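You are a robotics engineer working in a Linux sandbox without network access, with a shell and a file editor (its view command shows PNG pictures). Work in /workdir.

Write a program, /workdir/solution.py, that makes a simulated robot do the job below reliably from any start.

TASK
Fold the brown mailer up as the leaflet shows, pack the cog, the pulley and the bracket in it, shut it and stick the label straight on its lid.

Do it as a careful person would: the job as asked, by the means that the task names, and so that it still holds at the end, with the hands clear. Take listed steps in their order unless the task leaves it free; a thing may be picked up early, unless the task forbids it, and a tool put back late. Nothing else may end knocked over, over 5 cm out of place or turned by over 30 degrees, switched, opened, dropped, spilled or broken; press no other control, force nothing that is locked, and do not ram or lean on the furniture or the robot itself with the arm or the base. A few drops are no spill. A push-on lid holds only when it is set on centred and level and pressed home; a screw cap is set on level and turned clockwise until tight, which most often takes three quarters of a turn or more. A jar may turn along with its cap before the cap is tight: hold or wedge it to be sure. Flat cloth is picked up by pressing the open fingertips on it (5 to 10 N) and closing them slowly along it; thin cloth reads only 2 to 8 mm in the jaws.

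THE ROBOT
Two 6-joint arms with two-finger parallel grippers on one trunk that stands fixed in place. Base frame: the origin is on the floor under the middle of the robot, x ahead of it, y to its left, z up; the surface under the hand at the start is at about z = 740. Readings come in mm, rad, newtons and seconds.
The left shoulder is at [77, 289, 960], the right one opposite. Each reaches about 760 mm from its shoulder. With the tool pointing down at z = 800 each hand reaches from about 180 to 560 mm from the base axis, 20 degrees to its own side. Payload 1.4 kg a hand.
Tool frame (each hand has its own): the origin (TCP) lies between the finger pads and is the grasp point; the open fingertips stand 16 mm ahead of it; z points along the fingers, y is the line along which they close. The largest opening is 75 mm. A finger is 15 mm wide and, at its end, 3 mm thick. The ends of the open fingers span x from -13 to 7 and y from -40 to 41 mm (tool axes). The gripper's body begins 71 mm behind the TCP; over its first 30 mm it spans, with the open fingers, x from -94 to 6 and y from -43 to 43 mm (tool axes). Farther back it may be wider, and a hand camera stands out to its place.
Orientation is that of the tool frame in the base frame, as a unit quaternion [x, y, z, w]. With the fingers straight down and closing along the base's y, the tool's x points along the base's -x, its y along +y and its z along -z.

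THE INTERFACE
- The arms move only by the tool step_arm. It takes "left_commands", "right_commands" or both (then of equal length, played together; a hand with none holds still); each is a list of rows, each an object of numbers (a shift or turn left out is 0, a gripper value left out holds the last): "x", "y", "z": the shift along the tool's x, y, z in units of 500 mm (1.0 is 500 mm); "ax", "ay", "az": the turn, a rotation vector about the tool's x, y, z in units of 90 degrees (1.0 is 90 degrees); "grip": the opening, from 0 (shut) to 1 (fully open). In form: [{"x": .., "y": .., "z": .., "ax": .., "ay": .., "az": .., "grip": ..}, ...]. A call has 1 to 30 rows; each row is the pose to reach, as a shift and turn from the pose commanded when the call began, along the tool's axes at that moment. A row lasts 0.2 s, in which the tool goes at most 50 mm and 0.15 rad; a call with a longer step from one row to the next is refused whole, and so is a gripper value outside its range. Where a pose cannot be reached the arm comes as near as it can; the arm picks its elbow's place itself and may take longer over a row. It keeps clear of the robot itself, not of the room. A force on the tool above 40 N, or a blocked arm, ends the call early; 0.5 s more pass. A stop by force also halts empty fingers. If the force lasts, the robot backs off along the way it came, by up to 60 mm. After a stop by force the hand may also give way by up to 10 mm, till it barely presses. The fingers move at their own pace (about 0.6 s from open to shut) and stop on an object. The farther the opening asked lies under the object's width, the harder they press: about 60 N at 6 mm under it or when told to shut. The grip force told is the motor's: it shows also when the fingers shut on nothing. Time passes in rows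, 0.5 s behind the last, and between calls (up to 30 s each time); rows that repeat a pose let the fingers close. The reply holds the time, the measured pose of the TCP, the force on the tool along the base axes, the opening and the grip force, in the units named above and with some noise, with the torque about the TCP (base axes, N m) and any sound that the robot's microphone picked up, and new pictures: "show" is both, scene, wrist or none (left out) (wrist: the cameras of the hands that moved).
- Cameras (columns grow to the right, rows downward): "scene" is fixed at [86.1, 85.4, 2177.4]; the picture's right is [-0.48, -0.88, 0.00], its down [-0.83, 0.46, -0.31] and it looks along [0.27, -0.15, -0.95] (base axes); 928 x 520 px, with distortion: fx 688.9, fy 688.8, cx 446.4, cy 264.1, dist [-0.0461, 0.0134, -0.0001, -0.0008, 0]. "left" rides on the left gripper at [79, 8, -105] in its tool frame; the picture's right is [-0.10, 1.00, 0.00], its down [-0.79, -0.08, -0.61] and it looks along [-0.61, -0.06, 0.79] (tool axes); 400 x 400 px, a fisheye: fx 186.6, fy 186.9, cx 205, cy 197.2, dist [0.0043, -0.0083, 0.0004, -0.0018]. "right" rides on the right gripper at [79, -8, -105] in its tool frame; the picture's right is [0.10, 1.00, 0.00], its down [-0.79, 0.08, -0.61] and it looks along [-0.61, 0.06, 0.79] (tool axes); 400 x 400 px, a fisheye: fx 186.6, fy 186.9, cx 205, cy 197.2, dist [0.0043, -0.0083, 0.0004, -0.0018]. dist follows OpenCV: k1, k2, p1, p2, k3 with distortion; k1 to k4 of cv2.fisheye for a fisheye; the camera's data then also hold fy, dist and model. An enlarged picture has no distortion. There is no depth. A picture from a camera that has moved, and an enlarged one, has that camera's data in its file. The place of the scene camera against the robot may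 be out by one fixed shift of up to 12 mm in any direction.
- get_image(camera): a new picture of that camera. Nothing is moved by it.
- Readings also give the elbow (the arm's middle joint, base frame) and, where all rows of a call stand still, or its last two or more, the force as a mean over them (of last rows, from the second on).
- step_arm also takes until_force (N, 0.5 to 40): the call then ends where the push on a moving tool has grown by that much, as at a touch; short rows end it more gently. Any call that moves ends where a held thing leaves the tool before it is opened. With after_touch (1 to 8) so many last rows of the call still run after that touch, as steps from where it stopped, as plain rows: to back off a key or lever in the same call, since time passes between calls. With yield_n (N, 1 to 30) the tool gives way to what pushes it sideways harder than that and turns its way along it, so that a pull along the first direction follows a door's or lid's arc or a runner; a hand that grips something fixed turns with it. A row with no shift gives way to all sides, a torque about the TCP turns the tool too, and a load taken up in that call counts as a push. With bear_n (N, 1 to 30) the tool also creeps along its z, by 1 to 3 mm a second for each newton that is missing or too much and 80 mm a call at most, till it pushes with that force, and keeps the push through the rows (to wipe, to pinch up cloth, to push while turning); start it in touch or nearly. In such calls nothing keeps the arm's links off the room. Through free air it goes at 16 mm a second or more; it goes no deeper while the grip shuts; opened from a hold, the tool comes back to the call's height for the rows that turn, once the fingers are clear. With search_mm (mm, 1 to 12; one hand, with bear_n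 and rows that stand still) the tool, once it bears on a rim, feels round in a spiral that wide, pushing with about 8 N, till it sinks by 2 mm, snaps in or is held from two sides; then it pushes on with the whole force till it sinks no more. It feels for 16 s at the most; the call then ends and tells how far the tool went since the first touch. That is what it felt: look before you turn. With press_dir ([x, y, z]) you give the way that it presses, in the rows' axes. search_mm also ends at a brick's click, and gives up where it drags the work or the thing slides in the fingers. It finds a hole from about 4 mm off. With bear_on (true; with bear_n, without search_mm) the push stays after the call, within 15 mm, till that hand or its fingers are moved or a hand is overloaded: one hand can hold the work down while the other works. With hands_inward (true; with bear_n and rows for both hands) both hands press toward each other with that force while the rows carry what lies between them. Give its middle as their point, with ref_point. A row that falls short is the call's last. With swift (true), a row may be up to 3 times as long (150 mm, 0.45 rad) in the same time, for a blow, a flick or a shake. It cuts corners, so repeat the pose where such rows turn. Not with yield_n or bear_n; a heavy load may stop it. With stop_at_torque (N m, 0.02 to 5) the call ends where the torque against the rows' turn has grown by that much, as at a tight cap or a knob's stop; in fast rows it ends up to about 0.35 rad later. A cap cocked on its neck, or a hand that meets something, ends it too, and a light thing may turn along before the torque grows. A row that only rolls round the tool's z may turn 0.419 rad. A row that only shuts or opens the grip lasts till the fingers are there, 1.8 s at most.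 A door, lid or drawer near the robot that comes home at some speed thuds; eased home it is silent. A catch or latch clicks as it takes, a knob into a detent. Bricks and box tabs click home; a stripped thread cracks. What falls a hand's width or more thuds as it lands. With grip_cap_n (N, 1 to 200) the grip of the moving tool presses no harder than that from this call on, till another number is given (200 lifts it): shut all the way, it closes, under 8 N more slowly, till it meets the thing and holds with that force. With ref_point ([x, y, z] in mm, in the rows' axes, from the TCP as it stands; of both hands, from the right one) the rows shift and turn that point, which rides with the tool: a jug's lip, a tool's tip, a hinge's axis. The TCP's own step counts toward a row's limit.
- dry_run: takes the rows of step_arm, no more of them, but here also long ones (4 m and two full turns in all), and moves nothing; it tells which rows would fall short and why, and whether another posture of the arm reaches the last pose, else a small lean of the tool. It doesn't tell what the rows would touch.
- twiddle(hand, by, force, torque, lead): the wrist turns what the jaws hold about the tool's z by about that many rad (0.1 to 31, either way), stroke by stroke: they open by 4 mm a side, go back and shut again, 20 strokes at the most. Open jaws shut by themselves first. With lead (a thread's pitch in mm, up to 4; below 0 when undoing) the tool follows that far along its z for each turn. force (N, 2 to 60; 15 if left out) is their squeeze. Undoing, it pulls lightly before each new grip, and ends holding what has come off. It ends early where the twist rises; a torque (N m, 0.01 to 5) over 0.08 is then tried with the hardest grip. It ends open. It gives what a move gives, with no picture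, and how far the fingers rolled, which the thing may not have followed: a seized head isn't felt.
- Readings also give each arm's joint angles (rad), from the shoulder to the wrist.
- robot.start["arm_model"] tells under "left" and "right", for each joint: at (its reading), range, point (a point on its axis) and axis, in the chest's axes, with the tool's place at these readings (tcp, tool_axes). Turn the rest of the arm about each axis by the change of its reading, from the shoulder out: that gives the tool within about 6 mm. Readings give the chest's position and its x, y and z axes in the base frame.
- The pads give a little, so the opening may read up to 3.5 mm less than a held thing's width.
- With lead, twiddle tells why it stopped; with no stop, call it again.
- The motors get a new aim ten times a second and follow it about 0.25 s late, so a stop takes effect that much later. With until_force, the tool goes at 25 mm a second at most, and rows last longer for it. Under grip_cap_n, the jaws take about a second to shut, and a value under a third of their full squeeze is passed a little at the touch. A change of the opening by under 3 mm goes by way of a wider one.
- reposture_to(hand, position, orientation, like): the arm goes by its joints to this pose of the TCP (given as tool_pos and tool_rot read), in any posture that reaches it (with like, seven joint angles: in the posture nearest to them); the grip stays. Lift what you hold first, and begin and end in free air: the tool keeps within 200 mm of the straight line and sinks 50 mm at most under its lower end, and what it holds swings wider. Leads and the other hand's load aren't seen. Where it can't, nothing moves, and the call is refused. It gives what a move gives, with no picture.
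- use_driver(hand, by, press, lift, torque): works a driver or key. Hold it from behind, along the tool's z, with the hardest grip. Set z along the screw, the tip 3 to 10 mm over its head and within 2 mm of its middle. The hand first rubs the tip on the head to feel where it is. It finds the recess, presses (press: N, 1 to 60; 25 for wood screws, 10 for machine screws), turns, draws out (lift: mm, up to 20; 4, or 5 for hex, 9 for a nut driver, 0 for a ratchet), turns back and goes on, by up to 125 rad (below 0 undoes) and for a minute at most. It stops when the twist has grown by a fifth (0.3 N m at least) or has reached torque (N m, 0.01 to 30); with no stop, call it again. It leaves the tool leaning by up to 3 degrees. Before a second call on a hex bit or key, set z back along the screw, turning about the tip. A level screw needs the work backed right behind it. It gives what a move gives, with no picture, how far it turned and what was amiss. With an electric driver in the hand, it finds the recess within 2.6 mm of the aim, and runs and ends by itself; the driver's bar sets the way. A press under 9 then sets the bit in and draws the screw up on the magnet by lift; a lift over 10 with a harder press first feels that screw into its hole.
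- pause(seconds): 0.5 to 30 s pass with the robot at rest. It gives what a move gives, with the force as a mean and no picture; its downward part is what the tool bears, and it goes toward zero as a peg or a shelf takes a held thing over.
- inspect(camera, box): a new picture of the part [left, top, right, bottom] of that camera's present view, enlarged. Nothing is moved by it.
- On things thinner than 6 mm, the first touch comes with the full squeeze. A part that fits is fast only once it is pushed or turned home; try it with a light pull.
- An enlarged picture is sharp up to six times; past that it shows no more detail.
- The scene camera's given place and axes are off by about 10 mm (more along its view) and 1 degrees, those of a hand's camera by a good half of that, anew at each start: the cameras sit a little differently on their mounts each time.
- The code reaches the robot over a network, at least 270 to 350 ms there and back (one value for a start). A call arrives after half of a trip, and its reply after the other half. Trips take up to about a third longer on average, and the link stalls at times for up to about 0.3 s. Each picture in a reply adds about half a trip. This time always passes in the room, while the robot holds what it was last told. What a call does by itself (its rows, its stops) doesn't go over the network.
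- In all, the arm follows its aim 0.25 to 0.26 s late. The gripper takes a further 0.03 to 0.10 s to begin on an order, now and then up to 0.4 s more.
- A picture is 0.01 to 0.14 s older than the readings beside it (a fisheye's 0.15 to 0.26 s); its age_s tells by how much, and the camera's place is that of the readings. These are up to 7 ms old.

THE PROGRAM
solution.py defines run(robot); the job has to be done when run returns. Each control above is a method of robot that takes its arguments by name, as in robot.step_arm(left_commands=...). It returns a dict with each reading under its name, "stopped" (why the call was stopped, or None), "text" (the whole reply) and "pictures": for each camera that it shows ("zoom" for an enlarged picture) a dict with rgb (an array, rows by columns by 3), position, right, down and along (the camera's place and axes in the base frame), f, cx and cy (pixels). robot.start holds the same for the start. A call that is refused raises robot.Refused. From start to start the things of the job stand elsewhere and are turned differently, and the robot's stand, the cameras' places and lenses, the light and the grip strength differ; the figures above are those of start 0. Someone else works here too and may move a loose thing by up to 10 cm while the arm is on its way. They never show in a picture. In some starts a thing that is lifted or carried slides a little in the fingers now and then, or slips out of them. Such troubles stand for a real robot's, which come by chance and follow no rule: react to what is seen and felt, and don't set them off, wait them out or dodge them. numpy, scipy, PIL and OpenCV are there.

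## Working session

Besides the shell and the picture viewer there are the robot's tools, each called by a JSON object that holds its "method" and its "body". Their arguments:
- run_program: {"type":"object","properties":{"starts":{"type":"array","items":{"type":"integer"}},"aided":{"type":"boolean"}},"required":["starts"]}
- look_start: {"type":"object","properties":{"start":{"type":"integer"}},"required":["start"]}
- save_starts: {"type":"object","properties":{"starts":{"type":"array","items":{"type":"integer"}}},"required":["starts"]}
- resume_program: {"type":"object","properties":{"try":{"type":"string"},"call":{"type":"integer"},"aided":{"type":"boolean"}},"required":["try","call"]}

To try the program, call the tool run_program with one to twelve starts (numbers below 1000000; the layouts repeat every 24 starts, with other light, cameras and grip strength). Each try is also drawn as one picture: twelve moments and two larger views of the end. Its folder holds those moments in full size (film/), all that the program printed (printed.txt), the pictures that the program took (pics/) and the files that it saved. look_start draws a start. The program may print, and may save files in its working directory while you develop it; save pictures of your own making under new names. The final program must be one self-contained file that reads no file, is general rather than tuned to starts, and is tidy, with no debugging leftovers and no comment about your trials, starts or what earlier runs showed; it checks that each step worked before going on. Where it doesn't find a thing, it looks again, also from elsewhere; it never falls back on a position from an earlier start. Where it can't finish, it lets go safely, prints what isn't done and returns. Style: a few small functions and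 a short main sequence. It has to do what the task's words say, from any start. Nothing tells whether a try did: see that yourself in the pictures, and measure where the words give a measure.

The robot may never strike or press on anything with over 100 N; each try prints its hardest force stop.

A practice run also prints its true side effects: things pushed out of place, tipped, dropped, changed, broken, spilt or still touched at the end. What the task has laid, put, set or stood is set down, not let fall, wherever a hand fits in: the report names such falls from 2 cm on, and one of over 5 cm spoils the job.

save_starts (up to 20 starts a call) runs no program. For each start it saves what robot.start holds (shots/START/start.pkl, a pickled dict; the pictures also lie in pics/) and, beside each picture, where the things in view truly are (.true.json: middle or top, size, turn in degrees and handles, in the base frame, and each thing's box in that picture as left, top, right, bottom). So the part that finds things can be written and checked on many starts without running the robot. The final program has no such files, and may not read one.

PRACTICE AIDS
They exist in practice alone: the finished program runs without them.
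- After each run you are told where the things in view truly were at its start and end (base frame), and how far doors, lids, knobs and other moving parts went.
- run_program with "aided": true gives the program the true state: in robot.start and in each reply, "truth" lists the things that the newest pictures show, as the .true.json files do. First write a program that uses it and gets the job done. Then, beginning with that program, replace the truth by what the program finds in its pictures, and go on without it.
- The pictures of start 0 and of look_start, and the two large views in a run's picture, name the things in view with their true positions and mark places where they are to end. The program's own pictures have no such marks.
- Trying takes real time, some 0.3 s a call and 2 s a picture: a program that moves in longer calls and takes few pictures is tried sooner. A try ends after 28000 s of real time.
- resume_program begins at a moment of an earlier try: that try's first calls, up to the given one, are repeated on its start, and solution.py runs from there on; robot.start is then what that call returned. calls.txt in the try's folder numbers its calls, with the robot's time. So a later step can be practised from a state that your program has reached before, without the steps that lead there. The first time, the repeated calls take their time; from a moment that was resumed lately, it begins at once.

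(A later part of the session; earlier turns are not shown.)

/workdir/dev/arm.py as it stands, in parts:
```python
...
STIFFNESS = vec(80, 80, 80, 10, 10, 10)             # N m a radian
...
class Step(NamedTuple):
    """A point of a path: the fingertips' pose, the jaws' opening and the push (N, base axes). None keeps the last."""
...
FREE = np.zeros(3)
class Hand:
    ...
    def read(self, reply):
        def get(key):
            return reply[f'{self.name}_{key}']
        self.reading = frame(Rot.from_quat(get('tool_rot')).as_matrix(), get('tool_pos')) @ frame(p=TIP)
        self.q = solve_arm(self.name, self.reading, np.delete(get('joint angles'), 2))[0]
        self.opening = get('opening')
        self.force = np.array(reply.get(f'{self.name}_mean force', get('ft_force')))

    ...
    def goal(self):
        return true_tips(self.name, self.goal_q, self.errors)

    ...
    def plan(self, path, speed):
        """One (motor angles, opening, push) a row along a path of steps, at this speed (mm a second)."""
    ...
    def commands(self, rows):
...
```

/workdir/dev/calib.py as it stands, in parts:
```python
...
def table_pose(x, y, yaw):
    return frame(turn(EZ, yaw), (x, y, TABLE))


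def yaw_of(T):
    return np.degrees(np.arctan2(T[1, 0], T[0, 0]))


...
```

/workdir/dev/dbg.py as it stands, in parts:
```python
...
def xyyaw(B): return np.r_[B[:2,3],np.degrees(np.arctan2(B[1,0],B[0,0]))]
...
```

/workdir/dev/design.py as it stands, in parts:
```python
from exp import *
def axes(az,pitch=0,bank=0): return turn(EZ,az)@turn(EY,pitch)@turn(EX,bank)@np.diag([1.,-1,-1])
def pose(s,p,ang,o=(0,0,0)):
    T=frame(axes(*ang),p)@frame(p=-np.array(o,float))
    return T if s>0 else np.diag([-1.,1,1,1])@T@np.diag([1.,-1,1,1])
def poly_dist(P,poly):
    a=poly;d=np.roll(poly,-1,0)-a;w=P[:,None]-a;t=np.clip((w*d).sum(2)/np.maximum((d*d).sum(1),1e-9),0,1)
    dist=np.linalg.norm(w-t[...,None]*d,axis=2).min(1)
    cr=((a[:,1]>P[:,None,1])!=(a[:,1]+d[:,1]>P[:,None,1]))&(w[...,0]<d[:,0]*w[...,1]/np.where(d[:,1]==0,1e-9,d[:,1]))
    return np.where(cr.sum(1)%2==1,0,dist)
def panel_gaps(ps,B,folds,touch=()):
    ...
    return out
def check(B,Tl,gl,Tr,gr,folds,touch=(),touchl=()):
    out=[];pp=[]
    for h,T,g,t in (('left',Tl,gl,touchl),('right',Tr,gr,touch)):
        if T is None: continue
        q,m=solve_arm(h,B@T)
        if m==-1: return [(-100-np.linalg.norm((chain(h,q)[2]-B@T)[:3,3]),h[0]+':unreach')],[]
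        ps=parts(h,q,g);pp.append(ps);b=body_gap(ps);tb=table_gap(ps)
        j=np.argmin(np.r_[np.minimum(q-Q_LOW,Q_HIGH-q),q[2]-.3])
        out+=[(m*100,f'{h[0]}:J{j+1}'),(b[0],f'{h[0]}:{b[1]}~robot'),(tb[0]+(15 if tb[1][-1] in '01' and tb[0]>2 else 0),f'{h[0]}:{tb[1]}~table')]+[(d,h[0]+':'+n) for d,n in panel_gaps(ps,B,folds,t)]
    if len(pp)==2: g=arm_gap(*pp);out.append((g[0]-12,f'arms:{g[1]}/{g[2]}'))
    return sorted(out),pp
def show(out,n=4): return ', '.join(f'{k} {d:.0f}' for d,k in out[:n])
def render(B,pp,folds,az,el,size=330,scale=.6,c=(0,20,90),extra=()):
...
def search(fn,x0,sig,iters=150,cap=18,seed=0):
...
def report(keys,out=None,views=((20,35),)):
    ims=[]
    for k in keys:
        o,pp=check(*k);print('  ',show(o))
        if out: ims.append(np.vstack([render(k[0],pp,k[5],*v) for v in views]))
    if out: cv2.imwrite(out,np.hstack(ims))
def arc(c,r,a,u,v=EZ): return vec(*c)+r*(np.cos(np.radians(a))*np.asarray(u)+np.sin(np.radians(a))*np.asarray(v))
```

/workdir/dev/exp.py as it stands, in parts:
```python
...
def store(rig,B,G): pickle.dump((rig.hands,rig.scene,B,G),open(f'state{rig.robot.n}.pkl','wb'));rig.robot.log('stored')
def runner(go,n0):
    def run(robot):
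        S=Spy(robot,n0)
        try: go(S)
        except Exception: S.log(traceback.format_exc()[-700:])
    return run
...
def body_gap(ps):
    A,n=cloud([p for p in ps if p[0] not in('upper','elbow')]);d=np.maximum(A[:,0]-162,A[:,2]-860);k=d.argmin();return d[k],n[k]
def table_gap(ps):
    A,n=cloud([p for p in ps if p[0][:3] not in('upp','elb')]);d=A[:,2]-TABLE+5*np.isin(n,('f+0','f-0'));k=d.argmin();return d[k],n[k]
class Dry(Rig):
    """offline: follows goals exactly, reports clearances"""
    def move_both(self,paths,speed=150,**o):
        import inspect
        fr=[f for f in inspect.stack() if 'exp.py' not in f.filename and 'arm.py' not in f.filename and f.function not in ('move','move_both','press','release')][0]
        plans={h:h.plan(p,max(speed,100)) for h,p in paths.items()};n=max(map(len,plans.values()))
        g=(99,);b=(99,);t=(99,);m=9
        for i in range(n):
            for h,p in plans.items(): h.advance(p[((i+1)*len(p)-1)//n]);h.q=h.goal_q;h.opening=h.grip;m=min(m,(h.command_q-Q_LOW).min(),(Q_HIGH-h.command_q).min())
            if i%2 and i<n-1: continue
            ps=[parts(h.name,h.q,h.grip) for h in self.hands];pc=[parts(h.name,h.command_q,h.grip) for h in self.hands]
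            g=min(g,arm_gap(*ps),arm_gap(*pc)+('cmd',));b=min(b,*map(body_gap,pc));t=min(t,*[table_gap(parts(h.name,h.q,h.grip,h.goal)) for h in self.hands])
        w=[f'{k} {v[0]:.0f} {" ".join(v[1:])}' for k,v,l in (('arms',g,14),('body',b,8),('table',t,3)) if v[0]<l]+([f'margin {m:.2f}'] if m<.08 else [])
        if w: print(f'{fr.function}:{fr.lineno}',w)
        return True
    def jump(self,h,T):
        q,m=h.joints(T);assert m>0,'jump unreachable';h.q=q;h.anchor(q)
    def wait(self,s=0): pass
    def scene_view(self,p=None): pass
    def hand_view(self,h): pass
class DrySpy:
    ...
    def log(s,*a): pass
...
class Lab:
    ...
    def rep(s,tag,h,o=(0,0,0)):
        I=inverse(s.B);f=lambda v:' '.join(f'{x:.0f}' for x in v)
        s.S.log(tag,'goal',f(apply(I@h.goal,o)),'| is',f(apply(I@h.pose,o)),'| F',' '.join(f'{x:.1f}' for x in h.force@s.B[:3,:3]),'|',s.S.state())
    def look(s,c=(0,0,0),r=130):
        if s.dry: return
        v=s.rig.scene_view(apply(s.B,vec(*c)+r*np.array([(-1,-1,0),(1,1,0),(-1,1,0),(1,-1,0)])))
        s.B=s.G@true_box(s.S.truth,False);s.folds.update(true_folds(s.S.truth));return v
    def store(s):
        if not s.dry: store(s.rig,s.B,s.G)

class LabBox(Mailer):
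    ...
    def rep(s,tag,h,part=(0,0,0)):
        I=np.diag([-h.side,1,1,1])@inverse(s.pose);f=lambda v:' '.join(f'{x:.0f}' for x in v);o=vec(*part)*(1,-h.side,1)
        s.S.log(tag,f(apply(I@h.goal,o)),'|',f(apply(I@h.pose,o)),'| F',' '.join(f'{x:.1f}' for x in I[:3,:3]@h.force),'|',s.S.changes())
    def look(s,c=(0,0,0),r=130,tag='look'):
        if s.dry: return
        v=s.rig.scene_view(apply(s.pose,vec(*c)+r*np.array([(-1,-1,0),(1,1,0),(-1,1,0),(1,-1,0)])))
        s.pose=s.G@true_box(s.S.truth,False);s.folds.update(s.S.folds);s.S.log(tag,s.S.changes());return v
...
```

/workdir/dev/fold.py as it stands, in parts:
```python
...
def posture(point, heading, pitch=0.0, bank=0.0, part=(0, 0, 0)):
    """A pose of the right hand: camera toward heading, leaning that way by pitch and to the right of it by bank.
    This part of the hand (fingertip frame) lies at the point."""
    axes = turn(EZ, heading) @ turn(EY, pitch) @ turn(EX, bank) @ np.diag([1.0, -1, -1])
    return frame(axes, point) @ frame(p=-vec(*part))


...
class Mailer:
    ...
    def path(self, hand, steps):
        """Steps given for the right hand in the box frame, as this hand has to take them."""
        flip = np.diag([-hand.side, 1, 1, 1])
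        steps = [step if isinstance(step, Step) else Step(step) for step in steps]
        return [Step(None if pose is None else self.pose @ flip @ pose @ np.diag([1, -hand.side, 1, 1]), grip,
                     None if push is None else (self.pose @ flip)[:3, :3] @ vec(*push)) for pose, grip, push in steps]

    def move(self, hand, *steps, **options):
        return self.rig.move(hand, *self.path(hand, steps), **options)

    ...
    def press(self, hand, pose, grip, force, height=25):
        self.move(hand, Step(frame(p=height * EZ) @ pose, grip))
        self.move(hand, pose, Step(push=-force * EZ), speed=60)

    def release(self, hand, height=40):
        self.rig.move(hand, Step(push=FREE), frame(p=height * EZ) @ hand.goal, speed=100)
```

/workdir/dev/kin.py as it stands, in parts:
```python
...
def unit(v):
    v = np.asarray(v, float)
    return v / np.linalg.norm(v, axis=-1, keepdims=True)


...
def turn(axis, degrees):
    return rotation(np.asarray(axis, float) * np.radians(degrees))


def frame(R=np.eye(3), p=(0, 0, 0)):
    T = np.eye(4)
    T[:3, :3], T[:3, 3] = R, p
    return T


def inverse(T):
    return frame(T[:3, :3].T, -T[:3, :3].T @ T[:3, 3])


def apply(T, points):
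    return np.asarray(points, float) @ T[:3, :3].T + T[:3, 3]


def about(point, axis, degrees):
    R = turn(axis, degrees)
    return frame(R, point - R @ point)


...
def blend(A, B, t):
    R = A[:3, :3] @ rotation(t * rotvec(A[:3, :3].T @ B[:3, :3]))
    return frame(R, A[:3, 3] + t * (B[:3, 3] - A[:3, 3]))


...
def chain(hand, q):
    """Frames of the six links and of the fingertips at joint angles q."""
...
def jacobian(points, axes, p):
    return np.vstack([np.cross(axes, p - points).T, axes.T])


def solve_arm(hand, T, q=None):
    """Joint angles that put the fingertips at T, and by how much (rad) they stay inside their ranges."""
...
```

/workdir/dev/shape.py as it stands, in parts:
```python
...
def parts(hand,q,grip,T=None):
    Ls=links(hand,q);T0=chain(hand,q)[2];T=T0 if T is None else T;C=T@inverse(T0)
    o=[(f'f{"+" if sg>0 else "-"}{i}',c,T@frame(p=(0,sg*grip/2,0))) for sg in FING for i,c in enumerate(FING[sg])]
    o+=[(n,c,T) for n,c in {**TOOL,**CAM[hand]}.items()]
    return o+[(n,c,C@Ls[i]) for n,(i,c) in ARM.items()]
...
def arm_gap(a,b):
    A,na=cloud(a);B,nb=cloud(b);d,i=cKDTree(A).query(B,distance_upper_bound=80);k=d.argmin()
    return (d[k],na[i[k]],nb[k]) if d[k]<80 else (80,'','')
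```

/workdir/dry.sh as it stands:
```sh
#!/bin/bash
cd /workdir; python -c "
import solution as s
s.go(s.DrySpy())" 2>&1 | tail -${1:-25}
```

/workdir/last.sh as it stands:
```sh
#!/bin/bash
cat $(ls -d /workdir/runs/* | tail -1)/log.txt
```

```bash
cd /workdir; cat > solution.py <<'E'
import sys; sys.path.insert(0,'/workdir/dev')
from exp import *
def go(S):
    m=LabBox(S,'/workdir/runs/017_start14/state353.pkl');rig=m.rig;L,R=rig.hands;rep=m.rep
    m.release(L);m.move(R,posture((200,0,130),-20));m.look()
    def trial(tag,hold,grip,f,d,yaw=0):
        m.press(L,hold,grip,f);B0=m.pose;h0=L.pose
        rig.move(L,frame(p=vec(*d,0))@about(L.goal[:3,3],EZ,yaw)@L.goal,speed=40)
        F=L.force;D=L.pose@inverse(h0);m.release(L);m.look(tag='')
        c=h0[:3,3];Db=m.pose@inverse(B0)
        S.log(tag,'F',F.round(1),'hand',(apply(D,c)-c)[:2].round(),round(yaw_of(D)),'box',(apply(Db,c)-c)[:2].round(),round(yaw_of(Db)))
    trial('closed 6',posture((0,40,2),-45),0,6,(-60,0))
    trial('closed 3',posture((0,40,2),-45),0,3,(0,50))
    trial('closed 12',posture((0,40,2),-45),0,12,(0,-60))
    trial('closed p10',posture((0,40,2),-45,10),0,6,(0,50))
    trial('closed p30',posture((0,40,4),-45,30),0,6,(0,-50))
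    trial('closed b25',posture((0,40,2),-90,0,-25),0,6,(0,50))
    trial('open 8',posture((0,40,2),-45),70,8,(0,-50))
    trial('open turn',posture((0,40,2),-45),70,8,(0,0),25)
    trial('open turn 14',posture((0,40,2),-45),70,14,(0,0),-25)
    m.press(R,posture((150,0,2),-60,10),0,30)
    trial('held',posture((60,0,2),-45,0),0,8,(0,70))
    trial('held p20',posture((60,0,2),-45,20),0,8,(0,70))
    m.release(R)
    m.store()
run=runner(go,353)
E
./dry.sh
```

```text
Traceback (most recent call last):
  File "<string>", line 3, in <module>
    s.go(s.DrySpy())
    ~~~~^^^^^^^^^^^^
  File "/workdir/solution.py", line 12, in go
    trial('closed 6',posture((0,40,2),-45),0,6,(-60,0))
    ~~~~~^^^^^^^^^^^^^^^^^^^^^^^^^^^^^^^^^^^^^^^^^^^^^^
  File "/workdir/solution.py", line 7, in trial
    m.press(L,hold,grip,f);B0=m.pose;h0=L.pose
    ~~~~~~~^^^^^^^^^^^^^^^
  File "/workdir/dev/fold.py", line 37, in press
    self.move(hand, Step(frame(p=height * EZ) @ pose, grip))
    ~~~~~~~~~^^^^^^^^^^^^^^^^^^^^^^^^^^^^^^^^^^^^^^^^^^^^^^^
  File "/workdir/dev/fold.py", line 31, in move
    return self.rig.move(hand, *self.path(hand, steps), **options)
           ~~~~~~~~~~~~~^^^^^^^^^^^^^^^^^^^^^^^^^^^^^^^^^^^^^^^^^^
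  File "/workdir/dev/arm.py", line 143, in move
    return self.move_both({hand: path}, **options)
           ~~~~~~~~~~~~~~^^^^^^^^^^^^^^^^^^^^^^^^^
  File "/workdir/dev/exp.py", line 28, in move_both
    plans={h:h.plan(p,max(speed,100)) for h,p in paths.items()};n=max(map(len,plans.values()))
             ~~~~~~^^^^^^^^^^^^^^^^^^
  File "/workdir/dev/arm.py", line 103, in plan
    raise Failed(f'the {self.name} arm cannot reach {np.round(to.pose[:3, 3])} {q.round(2)}')
arm.Failed: the left arm cannot reach [442. -26. 767.] [ 0.68  1.48  0.17  1.51  1.47 -0.14]
```

{"method": "resume_program", "body": {"try": "017_start14", "call": 353, "aided": true}}

```text
start 14: the program ran to its end; ended at 334 s after 3 calls; force stops 0; side effects: none; picture: runs/023_start14/film.png
truly, at the start (base frame, mm): brown mailer middle [342.0, 29.0, 741.0], turned -108.0 degrees; cog middle [511.0, 156.0, 748.0], turned -55.0 degrees; brown mailer inside top [346.0, 28.0, 743.0], turned -108.0 degrees; pulley middle [432.0, 298.0, 748.0], turned 138.0 degrees; bracket middle [541.0, 264.0, 748.0], turned -125.0 degrees; label middle [510.0, -414.0, 815.0], turned -96.0 degrees; brown mailer right outer wall middle [302.0, -92.0, 741.0], turned to -0.0 degrees (shut 90.0, open 0.0); brown mailer right wall top middle [290.0, -127.0, 741.0], turned to -0.0 degrees (shut 90.0, open 0.0); brown mailer right inner wall middle [279.0, -162.0, 741.0], turned to -0.0 degrees (shut 90.0, open 0.0); brown mailer right back ear middle [387.0, -104.0, 741.0], turned to 0.0 degrees (shut 90.0, open 0.0); brown mailer right front ear middle [227.0, -51.0, 741.0], turned to -0.0 degrees (shut 90.0, open 0.0); brown mailer back wall middle [424.0, 2.0, 741.0], turned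 to -0.0 degrees (shut 90.0, open 0.0); brown mailer right lid wing middle [469.0, -126.0, 741.0], turned to 0.0 degrees (shut 90.0, open 0.0); brown mailer front wall middle [262.0, 56.0, 741.0], turned to 0.0 degrees (shut 90.0, open 0.0); brown mailer lid middle [503.0, -24.0, 741.0], turned to -0.0 degrees (shut 90.0, open 0.0); brown mailer left back ear middle [458.0, 110.0, 741.0], turned to 0.0 degrees (shut 90.0, open 0.0)
truly, at the end (base frame, mm): brown mailer middle [396.0, -22.0, 741.0], turned -99.0 degrees; cog middle [511.0, 156.0, 748.0], turned -55.0 degrees; brown mailer inside top [400.0, -23.0, 743.0], turned -99.0 degrees; pulley middle [432.0, 298.0, 748.0], turned 138.0 degrees; bracket middle [541.0, 264.0, 748.0], turned -125.0 degrees; label middle [510.0, -414.0, 815.0], turned -96.0 degrees; brown mailer left outer wall middle [416.0, 104.0, 742.0], turned to 0.6 degrees (shut 90.0, open 0.0); brown mailer left back ear middle [497.0, 76.0, 742.0], turned to 1.1 degrees (shut 90.0, open 0.0); brown mailer left front ear middle [331.0, 102.0, 742.0], turned to 0.3 degrees (shut 90.0, open 0.0); brown mailer front wall middle [312.0, -9.0, 742.0], turned to 0.0 degrees (shut 90.0, open 0.0); brown mailer back wall middle [481.0, -36.0, 742.0], turned to 0.0 degrees (shut 90.0, open 0.0); brown mailer left wall top middle [422.0, 141.0, 742.0], turned to 0.0 degrees (shut 90.0, open 0.0); brown mailer right inner wall middle [365.0, -221.0, 742.0], turned to -0.0 degrees (shut 90.0, open 0.0); brown mailer right wall top middle [371.0, -185.0, 742.0], turned to 0.1 degrees (shut 90.0, open 0.0); brown mailer left inner wall middle [427.0, 177.0, 743.0], turned to 0.0 degrees (shut 90.0, open 0.0); brown mailer right outer wall middle [377.0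, -148.0, 742.0], turned to 0.0 degrees (shut 90.0, open 0.0)
truly, parts that move: brown mailer right outer wall turns from 90 (shut) to 0 (open) degrees: -0 at the start, -0 to -0 on the way, 0 at the end; brown mailer right wall top turns from 90 (shut) to 0 (open) degrees: -0 at the start, -0 to 0.1 on the way, 0.1 at the end; brown mailer right inner wall turns from 90 (shut) to 0 (open) degrees: -0 at the start, -0 to -0 on the way, -0 at the end; brown mailer right back ear turns from 90 (shut) to 0 (open) degrees: 0 at the start, 0 to 0 on the way, 0 at the end; brown mailer right front ear turns from 90 (shut) to 0 (open) degrees: -0 at the start, -0 to -0 on the way, -0 at the end; brown mailer back wall turns from 90 (shut) to 0 (open) degrees: -0 at the start, -0 to -0 on the way, 0 at the end; brown mailer right lid wing turns from 90 (shut) to 0 (open) degrees: 0 at the start, 0 to 0 on the way, 0 at the end; brown mailer front wall turns from 90 (shut) to 0 (open) degrees: 0 at the start, 0 to 0 on the way, 0 at the end
```

```bash
cd /workdir; ./last.sh | grep -v '^#[0-9]*  '
```

```text
#356 look X=396 Y=-22 yaw=-99
#356 1, in move
    return self.rig.move(hand, *self.path(hand, steps), **options)
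           ~~~~~~~~~~~~~^^^^^^^^^^^^^^^^^^^^^^^^^^^^^^^^^^^^^^^^^^
  File "/workdir/dev/arm.py", line 143, in move
    return self.move_both({hand: path}, **options)
           ~~~~~~~~~~~~~~^^^^^^^^^^^^^^^^^^^^^^^^^
  File "/workdir/dev/arm.py", line 147, in move_both
    plans = {hand: hand.plan(path, speed) for hand, path in paths.items()}
                   ~~~~~~~~~^^^^^^^^^^^^^
  File "/workdir/dev/arm.py", line 103, in plan
    raise Failed(f'the {self.name} arm cannot reach {np.round(to.pose[:3, 3])} {q.round(2)}')
arm.Failed: the left arm cannot reach [442. -27. 767.] [ 0.68  1.47  0.17  1.51  1.47 -0.13]
```

```bash
cd /workdir; sed -i 's/posture((0,40,/posture((30,20,/g' solution.py; sed -i 's/| tail -${1:-25}/| grep -v "^    \\|dev\/\\(arm\\|exp\\)\\|Traceback\\|<string>" | uniq | tail -${1:-25}/' dry.sh; sed -i "s/('table',t,3)/('table',t,1)/; s/traceback.format_exc()\[-700:\]/' '.join(l.strip().replace('File \"\/workdir\/','') for l in traceback.format_exc().split('\\\\n')[2:] if not l.startswith('    '))[-600:]/" dev/exp.py; ./dry.sh
```

```text
  File "/workdir/solution.py", line 14, in go
  File "/workdir/solution.py", line 8, in trial
arm.Failed: the left arm cannot reach [427. -54. 742.] [ 0.75  1.4   0.42  1.34  1.53 -0.16]
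```

```bash
cd /workdir; sed -i "s/m.release(L);m.look(tag='')/m.pose=D@m.pose;m.release(L);m.look(tag='')/" solution.py; ./dry.sh
```

```text
go:21 ['arms 1 f-3 body']
```

```bash
cd /workdir; sed -i "s/m.press(R,posture((150,0,2),-60,10),0,30)/m.move(L,posture((60,0,50),-45));m.press(R,posture((190,0,2),-60,10),0,30)/" solution.py; ./dry.sh
```

```text
(no output)
```

{"method": "resume_program", "body": {"try": "017_start14", "call": 353, "aided": true}}

```text
start 14: the program ran to its end; ended at 435 s after 62 calls; force stops 0; side effects: none; picture: runs/024_start14/film.png
truly, at the start (base frame, mm): brown mailer middle [342.0, 29.0, 741.0], turned -108.0 degrees; cog middle [511.0, 156.0, 748.0], turned -55.0 degrees; brown mailer inside top [346.0, 28.0, 743.0], turned -108.0 degrees; pulley middle [432.0, 298.0, 748.0], turned 138.0 degrees; bracket middle [541.0, 264.0, 748.0], turned -125.0 degrees; label middle [510.0, -414.0, 815.0], turned -96.0 degrees; brown mailer right outer wall middle [302.0, -92.0, 741.0], turned to -0.0 degrees (shut 90.0, open 0.0); brown mailer right wall top middle [290.0, -127.0, 741.0], turned to -0.0 degrees (shut 90.0, open 0.0); brown mailer right inner wall middle [279.0, -162.0, 741.0], turned to -0.0 degrees (shut 90.0, open 0.0); brown mailer right back ear middle [387.0, -104.0, 741.0], turned to 0.0 degrees (shut 90.0, open 0.0); brown mailer right front ear middle [227.0, -51.0, 741.0], turned to -0.0 degrees (shut 90.0, open 0.0); brown mailer back wall middle [424.0, 2.0, 741.0], turned to -0.0 degrees (shut 90.0, open 0.0); brown mailer right lid wing middle [469.0, -126.0, 741.0], turned to 0.0 degrees (shut 90.0, open 0.0); brown mailer front wall middle [262.0, 56.0, 741.0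], turned to 0.0 degrees (shut 90.0, open 0.0); brown mailer lid middle [503.0, -24.0, 741.0], turned to -0.0 degrees (shut 90.0, open 0.0); brown mailer left back ear middle [458.0, 110.0, 741.0], turned to 0.0 degrees (shut 90.0, open 0.0)
truly, at the end (base frame, mm): brown mailer middle [372.0, -9.0, 742.0], turned -99.0 degrees; cog middle [511.0, 156.0, 748.0], turned -55.0 degrees; brown mailer inside top [376.0, -9.0, 743.0], turned -99.0 degrees; pulley middle [432.0, 298.0, 748.0], turned 138.0 degrees; bracket middle [541.0, 264.0, 748.0], turned -125.0 degrees; label middle [510.0, -414.0, 815.0], turned -96.0 degrees; brown mailer right inner wall middle [340.0, -207.0, 742.0], turned to 0.7 degrees (shut 90.0, open 0.0); brown mailer left outer wall middle [393.0, 117.0, 742.0], turned to 0.0 degrees (shut 90.0, open 0.0); brown mailer right wall top middle [345.0, -172.0, 742.0], turned to -0.7 degrees (shut 90.0, open 0.0); brown mailer left wall top middle [399.0, 154.0, 742.0], turned to 0.0 degrees (shut 90.0, open 0.0); brown mailer right outer wall middle [351.0, -135.0, 742.0], turned to 0.1 degrees (shut 90.0, open 0.0); brown mailer left front ear middle [307.0, 116.0, 742.0], turned to 0.3 degrees (shut 90.0, open 0.0); brown mailer left inner wall middle [404.0, 190.0, 742.0], turned to -0.0 degrees (shut 90.0, open 0.0); brown mailer left back ear middle [473.0, 89.0, 742.0], turned to 1.1 degrees (shut 90.0, open 0.0); brown mailer right front ear middle [271.0, -106.0, 742.0], turned to 0.0 degrees (shut 90.0, open 0.0); brown mailer right back ear middle [437.0, -134.0, 742.0], turned to 0.1 degrees (shut 90.0, open 0.0)
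truly, parts that move: brown mailer right outer wall turns from 90 (shut) to 0 (open) degrees: -0 at the start, -0 to 0.1 on the way, 0.1 at the end; brown mailer right wall top turns from 90 (shut) to 0 (open) degrees: -0 at the start, -0.7 to 0.1 on the way, -0.7 at the end; brown mailer right inner wall turns from 90 (shut) to 0 (open) degrees: -0 at the start, -0 to 0.8 on the way, 0.7 at the end; brown mailer right back ear turns from 90 (shut) to 0 (open) degrees: 0 at the start, 0 to 0.1 on the way, 0.1 at the end; brown mailer right front ear turns from 90 (shut) to 0 (open) degrees: -0 at the start, -0 to -0 on the way, 0 at the end; brown mailer back wall turns from 90 (shut) to 0 (open) degrees: -0 at the start, -0 to -0 on the way, -0 at the end; brown mailer right lid wing turns from 90 (shut) to 0 (open) degrees: 0 at the start, 0 to 0 on the way, 0 at the end; brown mailer front wall turns from 90 (shut) to 0 (open) degrees: 0 at the start, 0 to 0.1 on the way, 0.1 at the end
```

```bash
cd /workdir; ./last.sh | grep -v '^#[0-9]*  '
```

```text
#356 look X=396 Y=-22 yaw=-99
#361 closed 6 F [ 3.2 -0.8  3.7] hand [-38.  -4.] 0 box [-25.  -1.] 1
#366 closed 3 F [ 1.5 -2.5  1.1] hand [ 4. 40.] 0 box [-1. 14.] 0
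#371 closed 12 F [-2.8  7.2 13.4] hand [ -3. -16.] 0 box [ -1. -18.] 0
#376 closed p10 F [ 3.  -4.5  3.2] hand [ 5. 33.] 0 box [ 1. 21.] -1
#381 closed p30 F [-0.7  5.7  9.4] hand [  1. -20.] 2 box [  4. -14.] 0
#386 closed b25 F [ 1.9 -3.   3.2] hand [ 3. 38.] -1 box [ 0. 29.] -1
#391 open 8 F [-0.6  4.3  7.8] hand [ -5. -23.] 0 box [ -3. -16.] 1
#396 open turn F [ 0.1 -1.7  4.5] hand [-4.  0.] 24 box [ 1. -1.] 1
#401 open turn 14 F [ 0.1 -0.7 13.4] hand [-1. -1.] -23 box [-0. -0.] -2
#409 held F [-0.7 -8.4  3.9] hand [ 8. 26.] -1 box [ 0. -0.] 0
#414 held p20 F [ 0.8 -4.2  5.3] hand [ 6. 45.] -2 box [-0. -0.] 0
#415 stored
```

```bash
cd /workdir; cat >> dev/fold.py <<'E'

    def slide(self, target, spots, force=9.0):
        """Press both hands on these spots (box frame) and slide the blank toward a pose."""
        start, hands = self.pose, self.rig.hands
        def step(hand, t, height=2.0, press=force):
            at, ahead = (apply(blend(start, target, u), (*spots[hand], height)) for u in (t, t + 0.01))
            return Step(frame(aim((0.25, -0.3 * hand.side, -1), (-1, hand.side, 0)), at), 0.0, press * (0.55 * unit(ahead - at) - EZ))
        self.rig.move_both({hand: [step(hand, 0, 30, 0)] for hand in hands})
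        self.rig.move_both({hand: [step(hand, 0, press=0), Step(push=-force * EZ), *(step(hand, t) for t in np.linspace(0, 1, 7)),
                                   Step(push=-force * EZ), Step(push=FREE), step(hand, 1, 30, 0)] for hand in hands}, speed=50)
        self.pose = target
E
cat > solution.py <<'E'
import sys; sys.path.insert(0,'/workdir/dev')
from exp import *
def go(S):
    m=LabBox(S,'/workdir/runs/024_start14/state415.pkl');rig=m.rig;L,R=rig.hands;rep=m.rep
    m.slide(table_pose(320,-10,-90),{L:(-110,20),R:(110,20)});m.look();S.log(xyyaw(m.pose))
    m.press(L,posture((-10,0,2),-20,35,0,(6,0,0)),0,24);m.look((0,150,0))
    o=(6,-37.5,0)
    def edge(a,out=0,up=0): return about(vec(0,51.5,1.4),EX,a)@frame(turn(EX,-.4*a),(40,282+out,up))@posture((0,0,0),0,32,-8,o)
    m.move(R,Step(edge(0,6,20),75),edge(0,6));m.move(R,Step(push=(0,0,-2)),edge(0),speed=40)
    f=vec(0,-6,0)
    m.move(R,Step(push=f-2*EZ),speed=40);rep('push',R,o)
    for a in (2,6,15,25,40,55,75):
        m.move(R,Step(edge(a),push=turn(EX,a-min(a,10))@f),speed=40);rep(f'a{a}',R,o)
    m.move(R,Step(edge(60),push=turn(EX,60)@f/2),Step(edge(45),push=turn(EX,45)@f/3),Step(edge(45,15),push=FREE),speed=60);m.look((0,100,0))
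    m.store()
run=runner(go,415)
E
./dry.sh
```

```text
  File "/workdir/solution.py", line 9, in go
  File "/workdir/dev/fold.py", line 31, in move
arm.Failed: the right arm cannot reach [571. -48. 768.] [ 0.35  1.36  0.45  1.28  1.   -1.26]
go:6 ['arms 2 f+3 body cmd']
go:6 ['arms 4 body body']
```

```bash
cd /workdir; cat > solution.py <<'E'
import sys; sys.path.insert(0,'/workdir/dev')
from exp import *
def go(S):
    m=LabBox(S,'/workdir/runs/024_start14/state415.pkl');rig=m.rig;L,R=rig.hands;rep=m.rep
    m.move(L,posture((200,0,130),-60));m.look()
    def probe(p,ang,grip=0,part=(0,0,0),fs=(2,4)):
        T=posture((*p,3),*ang,part);m.move(R,Step(frame(p=18*EZ)@T,grip));o=[]
        for f in fs:
            m.move(R,Step(T,push=-f*EZ),speed=40);rig.wait();o.append(f'{apply(inverse(m.pose)@R.pose,part)[2]:.1f}({R.force[2]:.0f})')
        m.release(R,18);S.log(p,ang,grip,*o)
    for pit in (-35,-20,0,15,30,42): probe((190,110),(-90,pit,0))
    for b in (-60,-40,-20,20,40): probe((190,110),(-90,0,b))
    probe((190,110),(-90,0,0),fs=(2,4,8,16,24))
    probe((190,20),(-90,0,0),fs=(2,4,8,16,24))
    probe((190,20),(-90,30,0),fs=(2,4,8,16,24))
    probe((190,110),(-90,0,-8),75,(0,-37.5,0))
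    probe((190,110),(-90,0,8),75,(0,37.5,0))
run=runner(go,415)
E
./dry.sh
```

```text
  File "/workdir/solution.py", line 11, in go
  File "/workdir/solution.py", line 7, in probe
  File "/workdir/dev/fold.py", line 31, in move
arm.Failed: the right arm cannot reach [ 456. -212.  761.] [ 0.14  1.7  -0.04  2.01  1.43  0.18]
```

```bash
cd /workdir; sed -i 's/for pit in (-35,-20,0,15,30,42): probe((190,110),(-90,pit,0))/for pit in (-35,-20,0): probe((190,90),(0,pit,10))\n    for pit in (0,15,30,42): probe((190,110),(-90,pit,0))/; s/(-60,-40,-20,20,40)/(-60,-40,-20,20)/' solution.py; ./dry.sh
```

```text
probe:9 ['table -3 f+2']
probe:10 ['table -3 f+2']
probe:9 ['body 4 cam']
probe:9 ['body -15 cam']
probe:10 ['body -6 cam']
```

```bash
cd /workdir; sed -i 's/for pit in (0,15,30,42): probe((190,110),(-90,pit,0))/for pit in (0,15,30,42): probe((190,110),(-70,pit,0))/; s/(-60,-40,-20,20)/(-50,-35,-20,20)/; s/probe((190,20),(-90,30,0)/probe((190,30),(-40,30,0)/' solution.py; ./dry.sh
```

```text
probe:9 ['table -3 f+2']
probe:10 ['table -3 f+2']
```

```bash
cd /workdir; sed -i 's/for pit in (-35,-20,0)/for pit in (-28,-15,0)/' solution.py; ./dry.sh
```

```text
(no output)
```

{"method": "resume_program", "body": {"try": "024_start14", "call": 415, "aided": true}}

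```text
start 14: the program ran to its end; ended at 599 s after 116 calls; force stops 0; side effects: none; picture: runs/025_start14/film.png
truly, at the start (base frame, mm): brown mailer middle [342.0, 29.0, 741.0], turned -108.0 degrees; cog middle [511.0, 156.0, 748.0], turned -55.0 degrees; brown mailer inside top [346.0, 28.0, 743.0], turned -108.0 degrees; pulley middle [432.0, 298.0, 748.0], turned 138.0 degrees; bracket middle [541.0, 264.0, 748.0], turned -125.0 degrees; label middle [510.0, -414.0, 815.0], turned -96.0 degrees; brown mailer right outer wall middle [302.0, -92.0, 741.0], turned to -0.0 degrees (shut 90.0, open 0.0); brown mailer right wall top middle [290.0, -127.0, 741.0], turned to -0.0 degrees (shut 90.0, open 0.0); brown mailer right inner wall middle [279.0, -162.0, 741.0], turned to -0.0 degrees (shut 90.0, open 0.0); brown mailer right back ear middle [387.0, -104.0, 741.0], turned to 0.0 degrees (shut 90.0, open 0.0); brown mailer right front ear middle [227.0, -51.0, 741.0], turned to -0.0 degrees (shut 90.0, open 0.0); brown mailer back wall middle [424.0, 2.0, 741.0], turned to -0.0 degrees (shut 90.0, open 0.0); brown mailer right lid wing middle [469.0, -126.0, 741.0], turned to 0.0 degrees (shut 90.0, open 0.0); brown mailer front wall middle [262.0, 56.0, 741.0], turned to 0.0 degrees (shut 90.0, open 0.0); brown mailer lid middle [503.0, -24.0, 741.0], turned to -0.0 degrees (shut 90.0, open 0.0); brown mailer left back ear middle [458.0, 110.0, 741.0], turned to 0.0 degrees (shut 90.0, open 0.0)
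truly, at the end (base frame, mm): brown mailer middle [372.0, -9.0, 742.0], turned -99.0 degrees; cog middle [511.0, 156.0, 748.0], turned -55.0 degrees; brown mailer inside top [376.0, -9.0, 743.0], turned -99.0 degrees; label middle [510.0, -414.0, 815.0], turned -96.0 degrees; brown mailer right inner wall middle [340.0, -207.0, 742.0], turned to 0.5 degrees (shut 90.0, open 0.0); brown mailer right back ear middle [437.0, -133.0, 742.0], turned to 0.1 degrees (shut 90.0, open 0.0); brown mailer right wall top middle [346.0, -171.0, 742.0], turned to -0.5 degrees (shut 90.0, open 0.0); brown mailer right lid wing middle [522.0, -141.0, 742.0], turned to 0.1 degrees (shut 90.0, open 0.0); brown mailer left inner wall middle [405.0, 190.0, 742.0], turned to -0.0 degrees (shut 90.0, open 0.0); brown mailer left wall top middle [399.0, 154.0, 742.0], turned to 0.0 degrees (shut 90.0, open 0.0); brown mailer right outer wall middle [352.0, -134.0, 742.0], turned to 0.0 degrees (shut 90.0, open 0.0); brown mailer left outer wall middle [393.0, 117.0, 742.0], turned to 0.0 degrees (shut 90.0, open 0.0); brown mailer left back ear middle [473.0, 89.0, 742.0], turned to 1.0 degrees (shut 90.0, open 0.0); brown mailer left front ear middle [307.0, 116.0, 742.0], turned to 0.3 degrees (shut 90.0, open 0.0); label feeder middle [552.0, -419.0, 777.0], turned -96.0 degrees; brown mailer right front ear middle [271.0, -106.0, 742.0], turned to 0.0 degrees (shut 90.0, open 0.0)
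truly, parts that move: brown mailer right outer wall turns from 90 (shut) to 0 (open) degrees: -0 at the start, -0 to 0.1 on the way, 0 at the end; brown mailer right wall top turns from 90 (shut) to 0 (open) degrees: -0 at the start, -0.7 to 0.1 on the way, -0.5 at the end; brown mailer right inner wall turns from 90 (shut) to 0 (open) degrees: -0 at the start, -0 to 0.8 on the way, 0.5 at the end; brown mailer right back ear turns from 90 (shut) to 0 (open) degrees: 0 at the start, 0 to 0.1 on the way, 0.1 at the end; brown mailer right front ear turns from 90 (shut) to 0 (open) degrees: -0 at the start, -0 to -0 on the way, 0 at the end; brown mailer back wall turns from 90 (shut) to 0 (open) degrees: -0 at the start, -0 to -0 on the way, 0 at the end; brown mailer right lid wing turns from 90 (shut) to 0 (open) degrees: 0 at the start, 0 to 0.1 on the way, 0.1 at the end; brown mailer front wall turns from 90 (shut) to 0 (open) degrees: 0 at the start, 0 to 0.1 on the way, 0.1 at the end
```

```bash
cd /workdir; ./last.sh
```

```text
#417 look X=372 Y=-9 yaw=-99
#423 (190, 90) (0, -28, 10) 0 1.9(3) 1.3(5)
#429 (190, 90) (0, -15, 10) 0 0.5(3) 0.1(5)
#435 (190, 90) (0, 0, 10) 0 -1.0(4) -1.3(5)
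#441 (190, 110) (-70, 0, 0) 0 -1.3(0) -1.7(4)
#447 (190, 110) (-70, 15, 0) 0 0.1(5) -0.0(4)
#453 (190, 110) (-70, 30, 0) 0 1.6(6) 1.3(8)
#459 (190, 110) (-70, 42, 0) 0 2.2(12) 1.9(12)
#465 (190, 110) (-90, 0, -50) 0 0.2(2) -0.2(4)
#471 (190, 110) (-90, 0, -35) 0 -0.3(3) -0.6(4)
#477 (190, 110) (-90, 0, -20) 0 -0.9(3) -0.9(4)
#483 (190, 110) (-90, 0, 20) 0 -0.8(2) -1.2(4)
#495 (190, 110) (-90, 0, 0) 0 -1.5(2) -1.7(4) -2.1(7) -3.0(15) -3.7(22)
#507 (190, 20) (-90, 0, 0) 0 1.4(3) 1.3(5) 1.0(8) 0.2(16) -0.4(24)
#519 (190, 30) (-40, 30, 0) 0 4.0(9) 4.0(13) 3.6(16) 2.9(23) -2.3(28)
#525 (190, 110) (-90, 0, -8) 75 -1.0(1) -1.2(4)
#531 (190, 110) (-90, 0, 8) 75 -1.1(2) -1.4(4)
```

```bash
cd /workdir; cat > solution.py <<'E'
import sys; sys.path.insert(0,'/workdir/dev')
from exp import *
def go(S):
    m=LabBox(S,'/workdir/runs/024_start14/state415.pkl');rig=m.rig;L,R=rig.hands;rep=m.rep
    m.slide(table_pose(370,0,-90),{L:(-110,20),R:(110,20)});m.look();S.log(xyyaw(m.pose))
    o=(0,37.5,0)
    def edge(a,out=0,up=0): return about(vec(0,-51.5,1.4),-EX,a)@frame(turn(EX,.85*a),(35,-119.3-out,up-1))@posture((0,0,0),0,0,8,o)
    m.move(R,Step(edge(0,6,30),75))
    m.press(L,posture((20,15,2),0,32,0,(6,0,0)),0,21);m.look((0,-60,0),80)
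    m.move(R,edge(0,6),Step(push=(0,0,-2)),edge(0),speed=40)
    f=vec(0,8,0)
    m.move_both({R:[Step(push=f-2*EZ)],L:[Step(push=(0,-3,-21))]},speed=40);rep('push',R,o)
    for a in (4,10,17,25,40,55,70):
        m.move(R,Step(edge(a),push=turn(-EX,a-min(1.7*a,25))@f),speed=40);rep(f'a{a}',R,o)
    m.move(R,Step(edge(55),push=turn(-EX,35)@f/2),Step(edge(42),push=turn(-EX,35)@f/3),Step(edge(42,15),push=FREE),speed=60);m.look((0,-60,0),80)
    m.store()
run=runner(go,415)
E
./dry.sh
```

```text
go:9 ['arms 5 body f-3 cmd']
go:9 ['arms 1 body f-2 cmd']
go:10 ['arms 1 body f-2 cmd']
go:12 ['arms 1 motor f-3 cmd']
go:14 ['arms 1 motor f-3 cmd']
go:14 ['arms 1 l4 j5 cmd']
go:14 ['arms 1 fore j5 cmd']
go:14 ['arms 1 body f-3']
go:14 ['arms 1 l4 body cmd']
go:14 ['arms 0 f-2 f-2']
go:14 ['arms 0 f-3 f-2']
go:15 ['arms 0 l4 j5 cmd']
```

```bash
cd /workdir; cp solution.py e_front.py; cat > solution.py <<'E'
import sys; sys.path.insert(0,'/workdir/dev')
from exp import *
import copy,re
def go(S):
    m=LabBox(S,'/workdir/runs/024_start14/state415.pkl');rig=m.rig;L,R=rig.hands;rep=m.rep
    m.slide(table_pose(370,0,-90),{L:(-110,20),R:(110,20)});m.look();S.log(xyyaw(m.pose))
    m.move(R,posture((200,-30,130),-30,10));m.store()
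    def test(a,b,ang):
        m.move(R,posture((200,-30,130),-30,10),posture(a,*ang))
        h=copy.copy(R);rows=h.plan(m.path(R,[posture(b,*ang)]),np.linalg.norm(vec(*a)-b)/5.9)
        if m.dry: return
        r=S.dry_run(right_commands=h.commands(rows));k=re.search(r'row (\d+)',r['text'])
        if not k or 'meet' not in r['text']: S.log(r['text'][:150]);return
        q=rows[int(k[1])-1][:6];f=lambda g:f'{g[0]:.0f} {g[1]}/{g[2]}'
        S.log(k[1],'act',f(arm_gap(parts('left',L.q,L.grip),parts('right',q,R.grip))),'cmd',f(arm_gap(parts('left',L.command_q,L.grip),parts('right',q,R.grip))),'body' if 'body' in r['text'] else '')
    for hold in ((0,32,0),(-90,0,-35),(-45,0,0)):
        m.move(R,posture((200,-30,130),-30,10))
        m.press(L,posture((20,0,2),*hold),0,20)
        test((170,-30,10),(0,-30,10),(0,10,0))
        test((170,-30,70),(0,-30,70),(0,10,0))
        test((170,0,10),(-20,0,10),(-90,0,-30))
        test((170,0,70),(-40,0,70),(-90,0,-60))
        m.move(R,posture((200,-30,130),-30,10))
        m.release(L)
run=runner(go,415)
E
./dry.sh
```

```text
(no output)
```

{"method": "resume_program", "body": {"try": "024_start14", "call": 415, "aided": true}}

```text
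start 14: the program ran to its end; ended at 528 s after 43 calls; force stops 0; side effects: none; picture: runs/026_start14/film.png
truly, at the start (base frame, mm): brown mailer middle [342.0, 29.0, 741.0], turned -108.0 degrees; cog middle [511.0, 156.0, 748.0], turned -55.0 degrees; brown mailer inside top [346.0, 28.0, 743.0], turned -108.0 degrees; pulley middle [432.0, 298.0, 748.0], turned 138.0 degrees; bracket middle [541.0, 264.0, 748.0], turned -125.0 degrees; label middle [510.0, -414.0, 815.0], turned -96.0 degrees; brown mailer right outer wall middle [302.0, -92.0, 741.0], turned to -0.0 degrees (shut 90.0, open 0.0); brown mailer right wall top middle [290.0, -127.0, 741.0], turned to -0.0 degrees (shut 90.0, open 0.0); brown mailer right inner wall middle [279.0, -162.0, 741.0], turned to -0.0 degrees (shut 90.0, open 0.0); brown mailer right back ear middle [387.0, -104.0, 741.0], turned to 0.0 degrees (shut 90.0, open 0.0); brown mailer right front ear middle [227.0, -51.0, 741.0], turned to -0.0 degrees (shut 90.0, open 0.0); brown mailer back wall middle [424.0, 2.0, 741.0], turned to -0.0 degrees (shut 90.0, open 0.0); brown mailer right lid wing middle [469.0, -126.0, 741.0], turned to 0.0 degrees (shut 90.0, open 0.0); brown mailer front wall middle [262.0, 56.0, 741.0], turned to 0.0 degrees (shut 90.0, open 0.0); brown mailer lid middle [503.0, -24.0, 741.0], turned to -0.0 degrees (shut 90.0, open 0.0); brown mailer left back ear middle [458.0, 110.0, 741.0], turned to 0.0 degrees (shut 90.0, open 0.0)
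truly, at the end (base frame, mm): brown mailer middle [369.0, -2.0, 741.0], turned -93.0 degrees; cog middle [511.0, 156.0, 748.0], turned -55.0 degrees; brown mailer inside top [373.0, -2.0, 743.0], turned -93.0 degrees; pulley middle [432.0, 298.0, 748.0], turned 138.0 degrees; bracket middle [541.0, 264.0, 748.0], turned -125.0 degrees; label middle [510.0, -414.0, 815.0], turned -96.0 degrees; brown mailer back wall middle [454.0, -7.0, 742.0], turned to 0.0 degrees (shut 90.0, open 0.0); brown mailer front wall middle [284.0, 3.0, 742.0], turned to 0.1 degrees (shut 90.0, open 0.0); brown mailer left outer wall middle [376.0, 126.0, 742.0], turned to 0.0 degrees (shut 90.0, open 0.0); brown mailer left back ear middle [459.0, 106.0, 742.0], turned to 1.0 degrees (shut 90.0, open 0.0); brown mailer left front ear middle [291.0, 116.0, 742.0], turned to 0.2 degrees (shut 90.0, open 0.0); brown mailer right inner wall middle [357.0, -203.0, 742.0], turned to 0.6 degrees (shut 90.0, open 0.0); brown mailer right wall top middle [359.0, -166.0, 742.0], turned to 0.2 degrees (shut 90.0, open 0.0); brown mailer left wall top middle [378.0, 163.0, 742.0], turned to 0.4 degrees (shut 90.0, open 0.0); brown mailer right outer wall middle [361.0, -129.0, 742.0], turned to 0.0 degrees (shut 90.0, open 0.0); brown mailer right back ear middle [446.0, -119.0, 742.0], turned to 0.1 degrees (shut 90.0, open 0.0)
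truly, parts that move: brown mailer right outer wall turns from 90 (shut) to 0 (open) degrees: -0 at the start, -0 to 0.1 on the way, 0 at the end; brown mailer right wall top turns from 90 (shut) to 0 (open) degrees: -0 at the start, -0.7 to 0.3 on the way, 0.2 at the end; brown mailer right inner wall turns from 90 (shut) to 0 (open) degrees: -0 at the start, -0 to 0.7 on the way, 0.6 at the end; brown mailer right back ear turns from 90 (shut) to 0 (open) degrees: 0 at the start, 0 to 0.1 on the way, 0.1 at the end; brown mailer right front ear turns from 90 (shut) to 0 (open) degrees: -0 at the start, -0 to -0 on the way, 0 at the end; brown mailer back wall turns from 90 (shut) to 0 (open) degrees: -0 at the start, -0 to -0 on the way, 0 at the end; brown mailer right lid wing turns from 90 (shut) to 0 (open) degrees: 0 at the start, 0 to 0 on the way, 0 at the end; brown mailer front wall turns from 90 (shut) to 0 (open) degrees: 0 at the start, 0 to 0.1 on the way, 0.1 at the end
```

```bash
cd /workdir; ./last.sh
```

```text
#418 look X=369 yaw=-93
#418 [374.73   0.69 -93.28]
#419 stored
#424 24 act 0 body/f+2 cmd 4 l4/j5 
#426 26 act 1 f-3/f-1 cmd 1 l4/body 
#428 every row is in reach
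#430 every row is in reach
#437 30 act 1 body/f-3 cmd 29 l4/j5 
#439 every row is in reach
#441 every row is in reach
#443 every row is in reach
#450 6 act 5 body/body cmd 21 l4/j5 
#452 10 act 2 l4/j5 cmd 6 l4/body 
#454 16 act 1 body/body cmd 6 j5/body 
#456 20 act 1 body/f-1 cmd 1 j5/f+2 
```

```bash
cd /workdir; python - <<'E'
s=open('dev/exp.py').read()
s=s.replace("class Dry(Rig):","""def both_gaps(ps,pc):
    w=lambda P:[p for p in P if p[0] in('l4','j5','fore')];a=arm_gap(*map(w,pc))
    return [arm_gap(*ps),arm_gap(*pc)+('cmd',),(a[0]-20,a[1],a[2],'cmd')]
class Dry(Rig):""").replace("g=min(g,arm_gap(*ps),arm_gap(*pc)+('cmd',))","g=min(g,*both_gaps(ps,pc))").replace("('arms',g,14)","('arms',g,10)")
open('dev/exp.py','w').write(s)
s=open('dev/design.py').read()
a=s.index("def check(");b=s.index("def show(")
s=s[:a]+'''def check(B,Sl,Sr,folds,touch=(),touchl=()):
    out=[];pp=[];pc=[]
    for h,St,t in (('left',Sl,touchl),('right',Sr,touch)):
        if St is None: continue
        flip=np.diag([-SIDE[h],1,1,1]);T=flip@St.pose@np.diag([1,-SIDE[h],1,1]);g=St.grip or 0
        q,m=solve_arm(h,B@T)
        if m==-1: return [(-100-np.linalg.norm((chain(h,q)[2]-B@T)[:3,3]),h[0]+':unreach')],[]
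        p,a,tp=chain(h,q);qc=q if St.push is None else q+((B@flip)[:3,:3]@vec(*St.push))@jacobian(p,a,tp[:3,3])[:3]/1000/STIFFNESS
        ps=parts(h,q,g);pp.append(ps);pc.append(parts(h,qc,g));b=min(body_gap(ps),body_gap(pc[-1]));tb=table_gap(ps)
        mm=np.r_[np.min([q-Q_LOW,Q_HIGH-q,qc-Q_LOW,Q_HIGH-qc],0),min(q[2],qc[2])-.6];j=np.argmin(mm)
        out+=[(mm[j]*100,f'{h[0]}:J{j+1}'),(b[0],f'{h[0]}:{b[1]}~robot'),(tb[0]+(15 if tb[1][-1] in '01' and tb[0]>0 else 0),f'{h[0]}:{tb[1]}~table')]+[(d,h[0]+':'+n) for d,n in panel_gaps(ps,B,folds,t)]
    if len(pp)==2: out+=[(g[0]-3,'/'.join(g[1:])) for g in both_gaps(pp,pc)]
    return sorted(out),pp
'''+s[b:]
s=s.replace("render(k[0],pp,k[5],*v)","render(k[0],pp,k[3],*v)")
a=s.index("def axes(");b=s.index("def poly_dist")
s=s[:a]+s[b:s.index("def arc(")]
open('dev/design.py','w').write(s)
E
cat > t14.py <<'E'
import sys; sys.path.insert(0,'dev')
from design import *
def front(x):
    X,la,lp,lb,hx,rx,pit,g=x;B=table_pose(X,0,-90)
    for a in (0,35,70):
        T=about(vec(0,-51.5,1.4),-EX,a)@frame(turn(EX,.85*a),(rx,-119.3,0))@posture((0,0,0),0,pit,10,(6,g/2,0))
        yield B,Step(posture((hx,20,3),la,lp,lb,(6,0,0)),0,(0,-3,-20)),Step(T,g,turn(-EX,a-min(a,25))@vec(-2,8,0)),{'front':a},('front',)
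x=search(front,(370,0,25,0,30,40,10,45),(0,30,10,10,5,5,5,0))
E
time python t14.py
```

```text
x [370.  30.  46.   2.  34.  43.  19.  45.] cost 2.9
   r:f+0~table 20, l:f-0~table 23, f+3/f-0/cmd 33, body/f-3 38
   body/f-2 20, l:f-0~table 23, r:f+1~front 24, l:J6 42
   body/f-2 18, l:f-0~table 23, r:f+1~front 25, l:J6 42
real	0m20.495s
user	0m18.685s
sys	0m0.425s
```

```bash
cd /workdir; python - <<'E'
s=open('dev/design.py').read()
s=s.replace("tb=table_gap(ps)","tb=table_gap([p for p in ps if p[0][-1] not in '01'])").replace("tb[0]+(15 if tb[1][-1] in '01' and tb[0]>0 else 0)","tb[0]")
open('dev/design.py','w').write(s)
E
cat > solution.py <<'E'
import sys; sys.path.insert(0,'/workdir/dev')
from exp import *
def go(S):
    m=LabBox(S,'/workdir/runs/026_start14/state419.pkl');rig=m.rig;L,R=rig.hands;rep=m.rep
    o=(6,25,0)
    def edge(a,out=0,up=0): return about(vec(0,-51.5,1.4),-EX,a)@frame(turn(EX,.85*a),(45,-119.3-out,up-1.3))@posture((0,0,0),0,18,10,o)
    m.move(R,Step(edge(0,6,30),50))
    m.press(L,posture((32,20,2),25,40,0,(6,0,0)),0,19);m.look((0,-60,0),80)
    m.move(R,edge(0,6),Step(push=(0,0,-2)),edge(0),speed=40)
    f=vec(-1.5,8,0)
    m.move_both({R:[Step(push=f-2*EZ)],L:[Step(push=(0,-3,-19))]},speed=40);rep('push',R,o);rep('L',L)
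    for a in (4,10,17,25,40,55,70):
        m.move(R,Step(edge(a),push=turn(-EX,a-min(1.7*a,25))@f),speed=40);rep(f'a{a}',R,o)
    m.move(R,Step(edge(55),push=turn(-EX,35)@f/2),Step(edge(42),push=turn(-EX,35)@f/3),Step(edge(42,15),push=FREE),speed=60);m.look((0,-60,0),80)
    m.store()
run=runner(go,419)
E
./dry.sh
```

```text
go:13 ['arms 8 body f-2']
go:13 ['arms 9 body f-2']
go:14 ['arms 9 body f-2']
```

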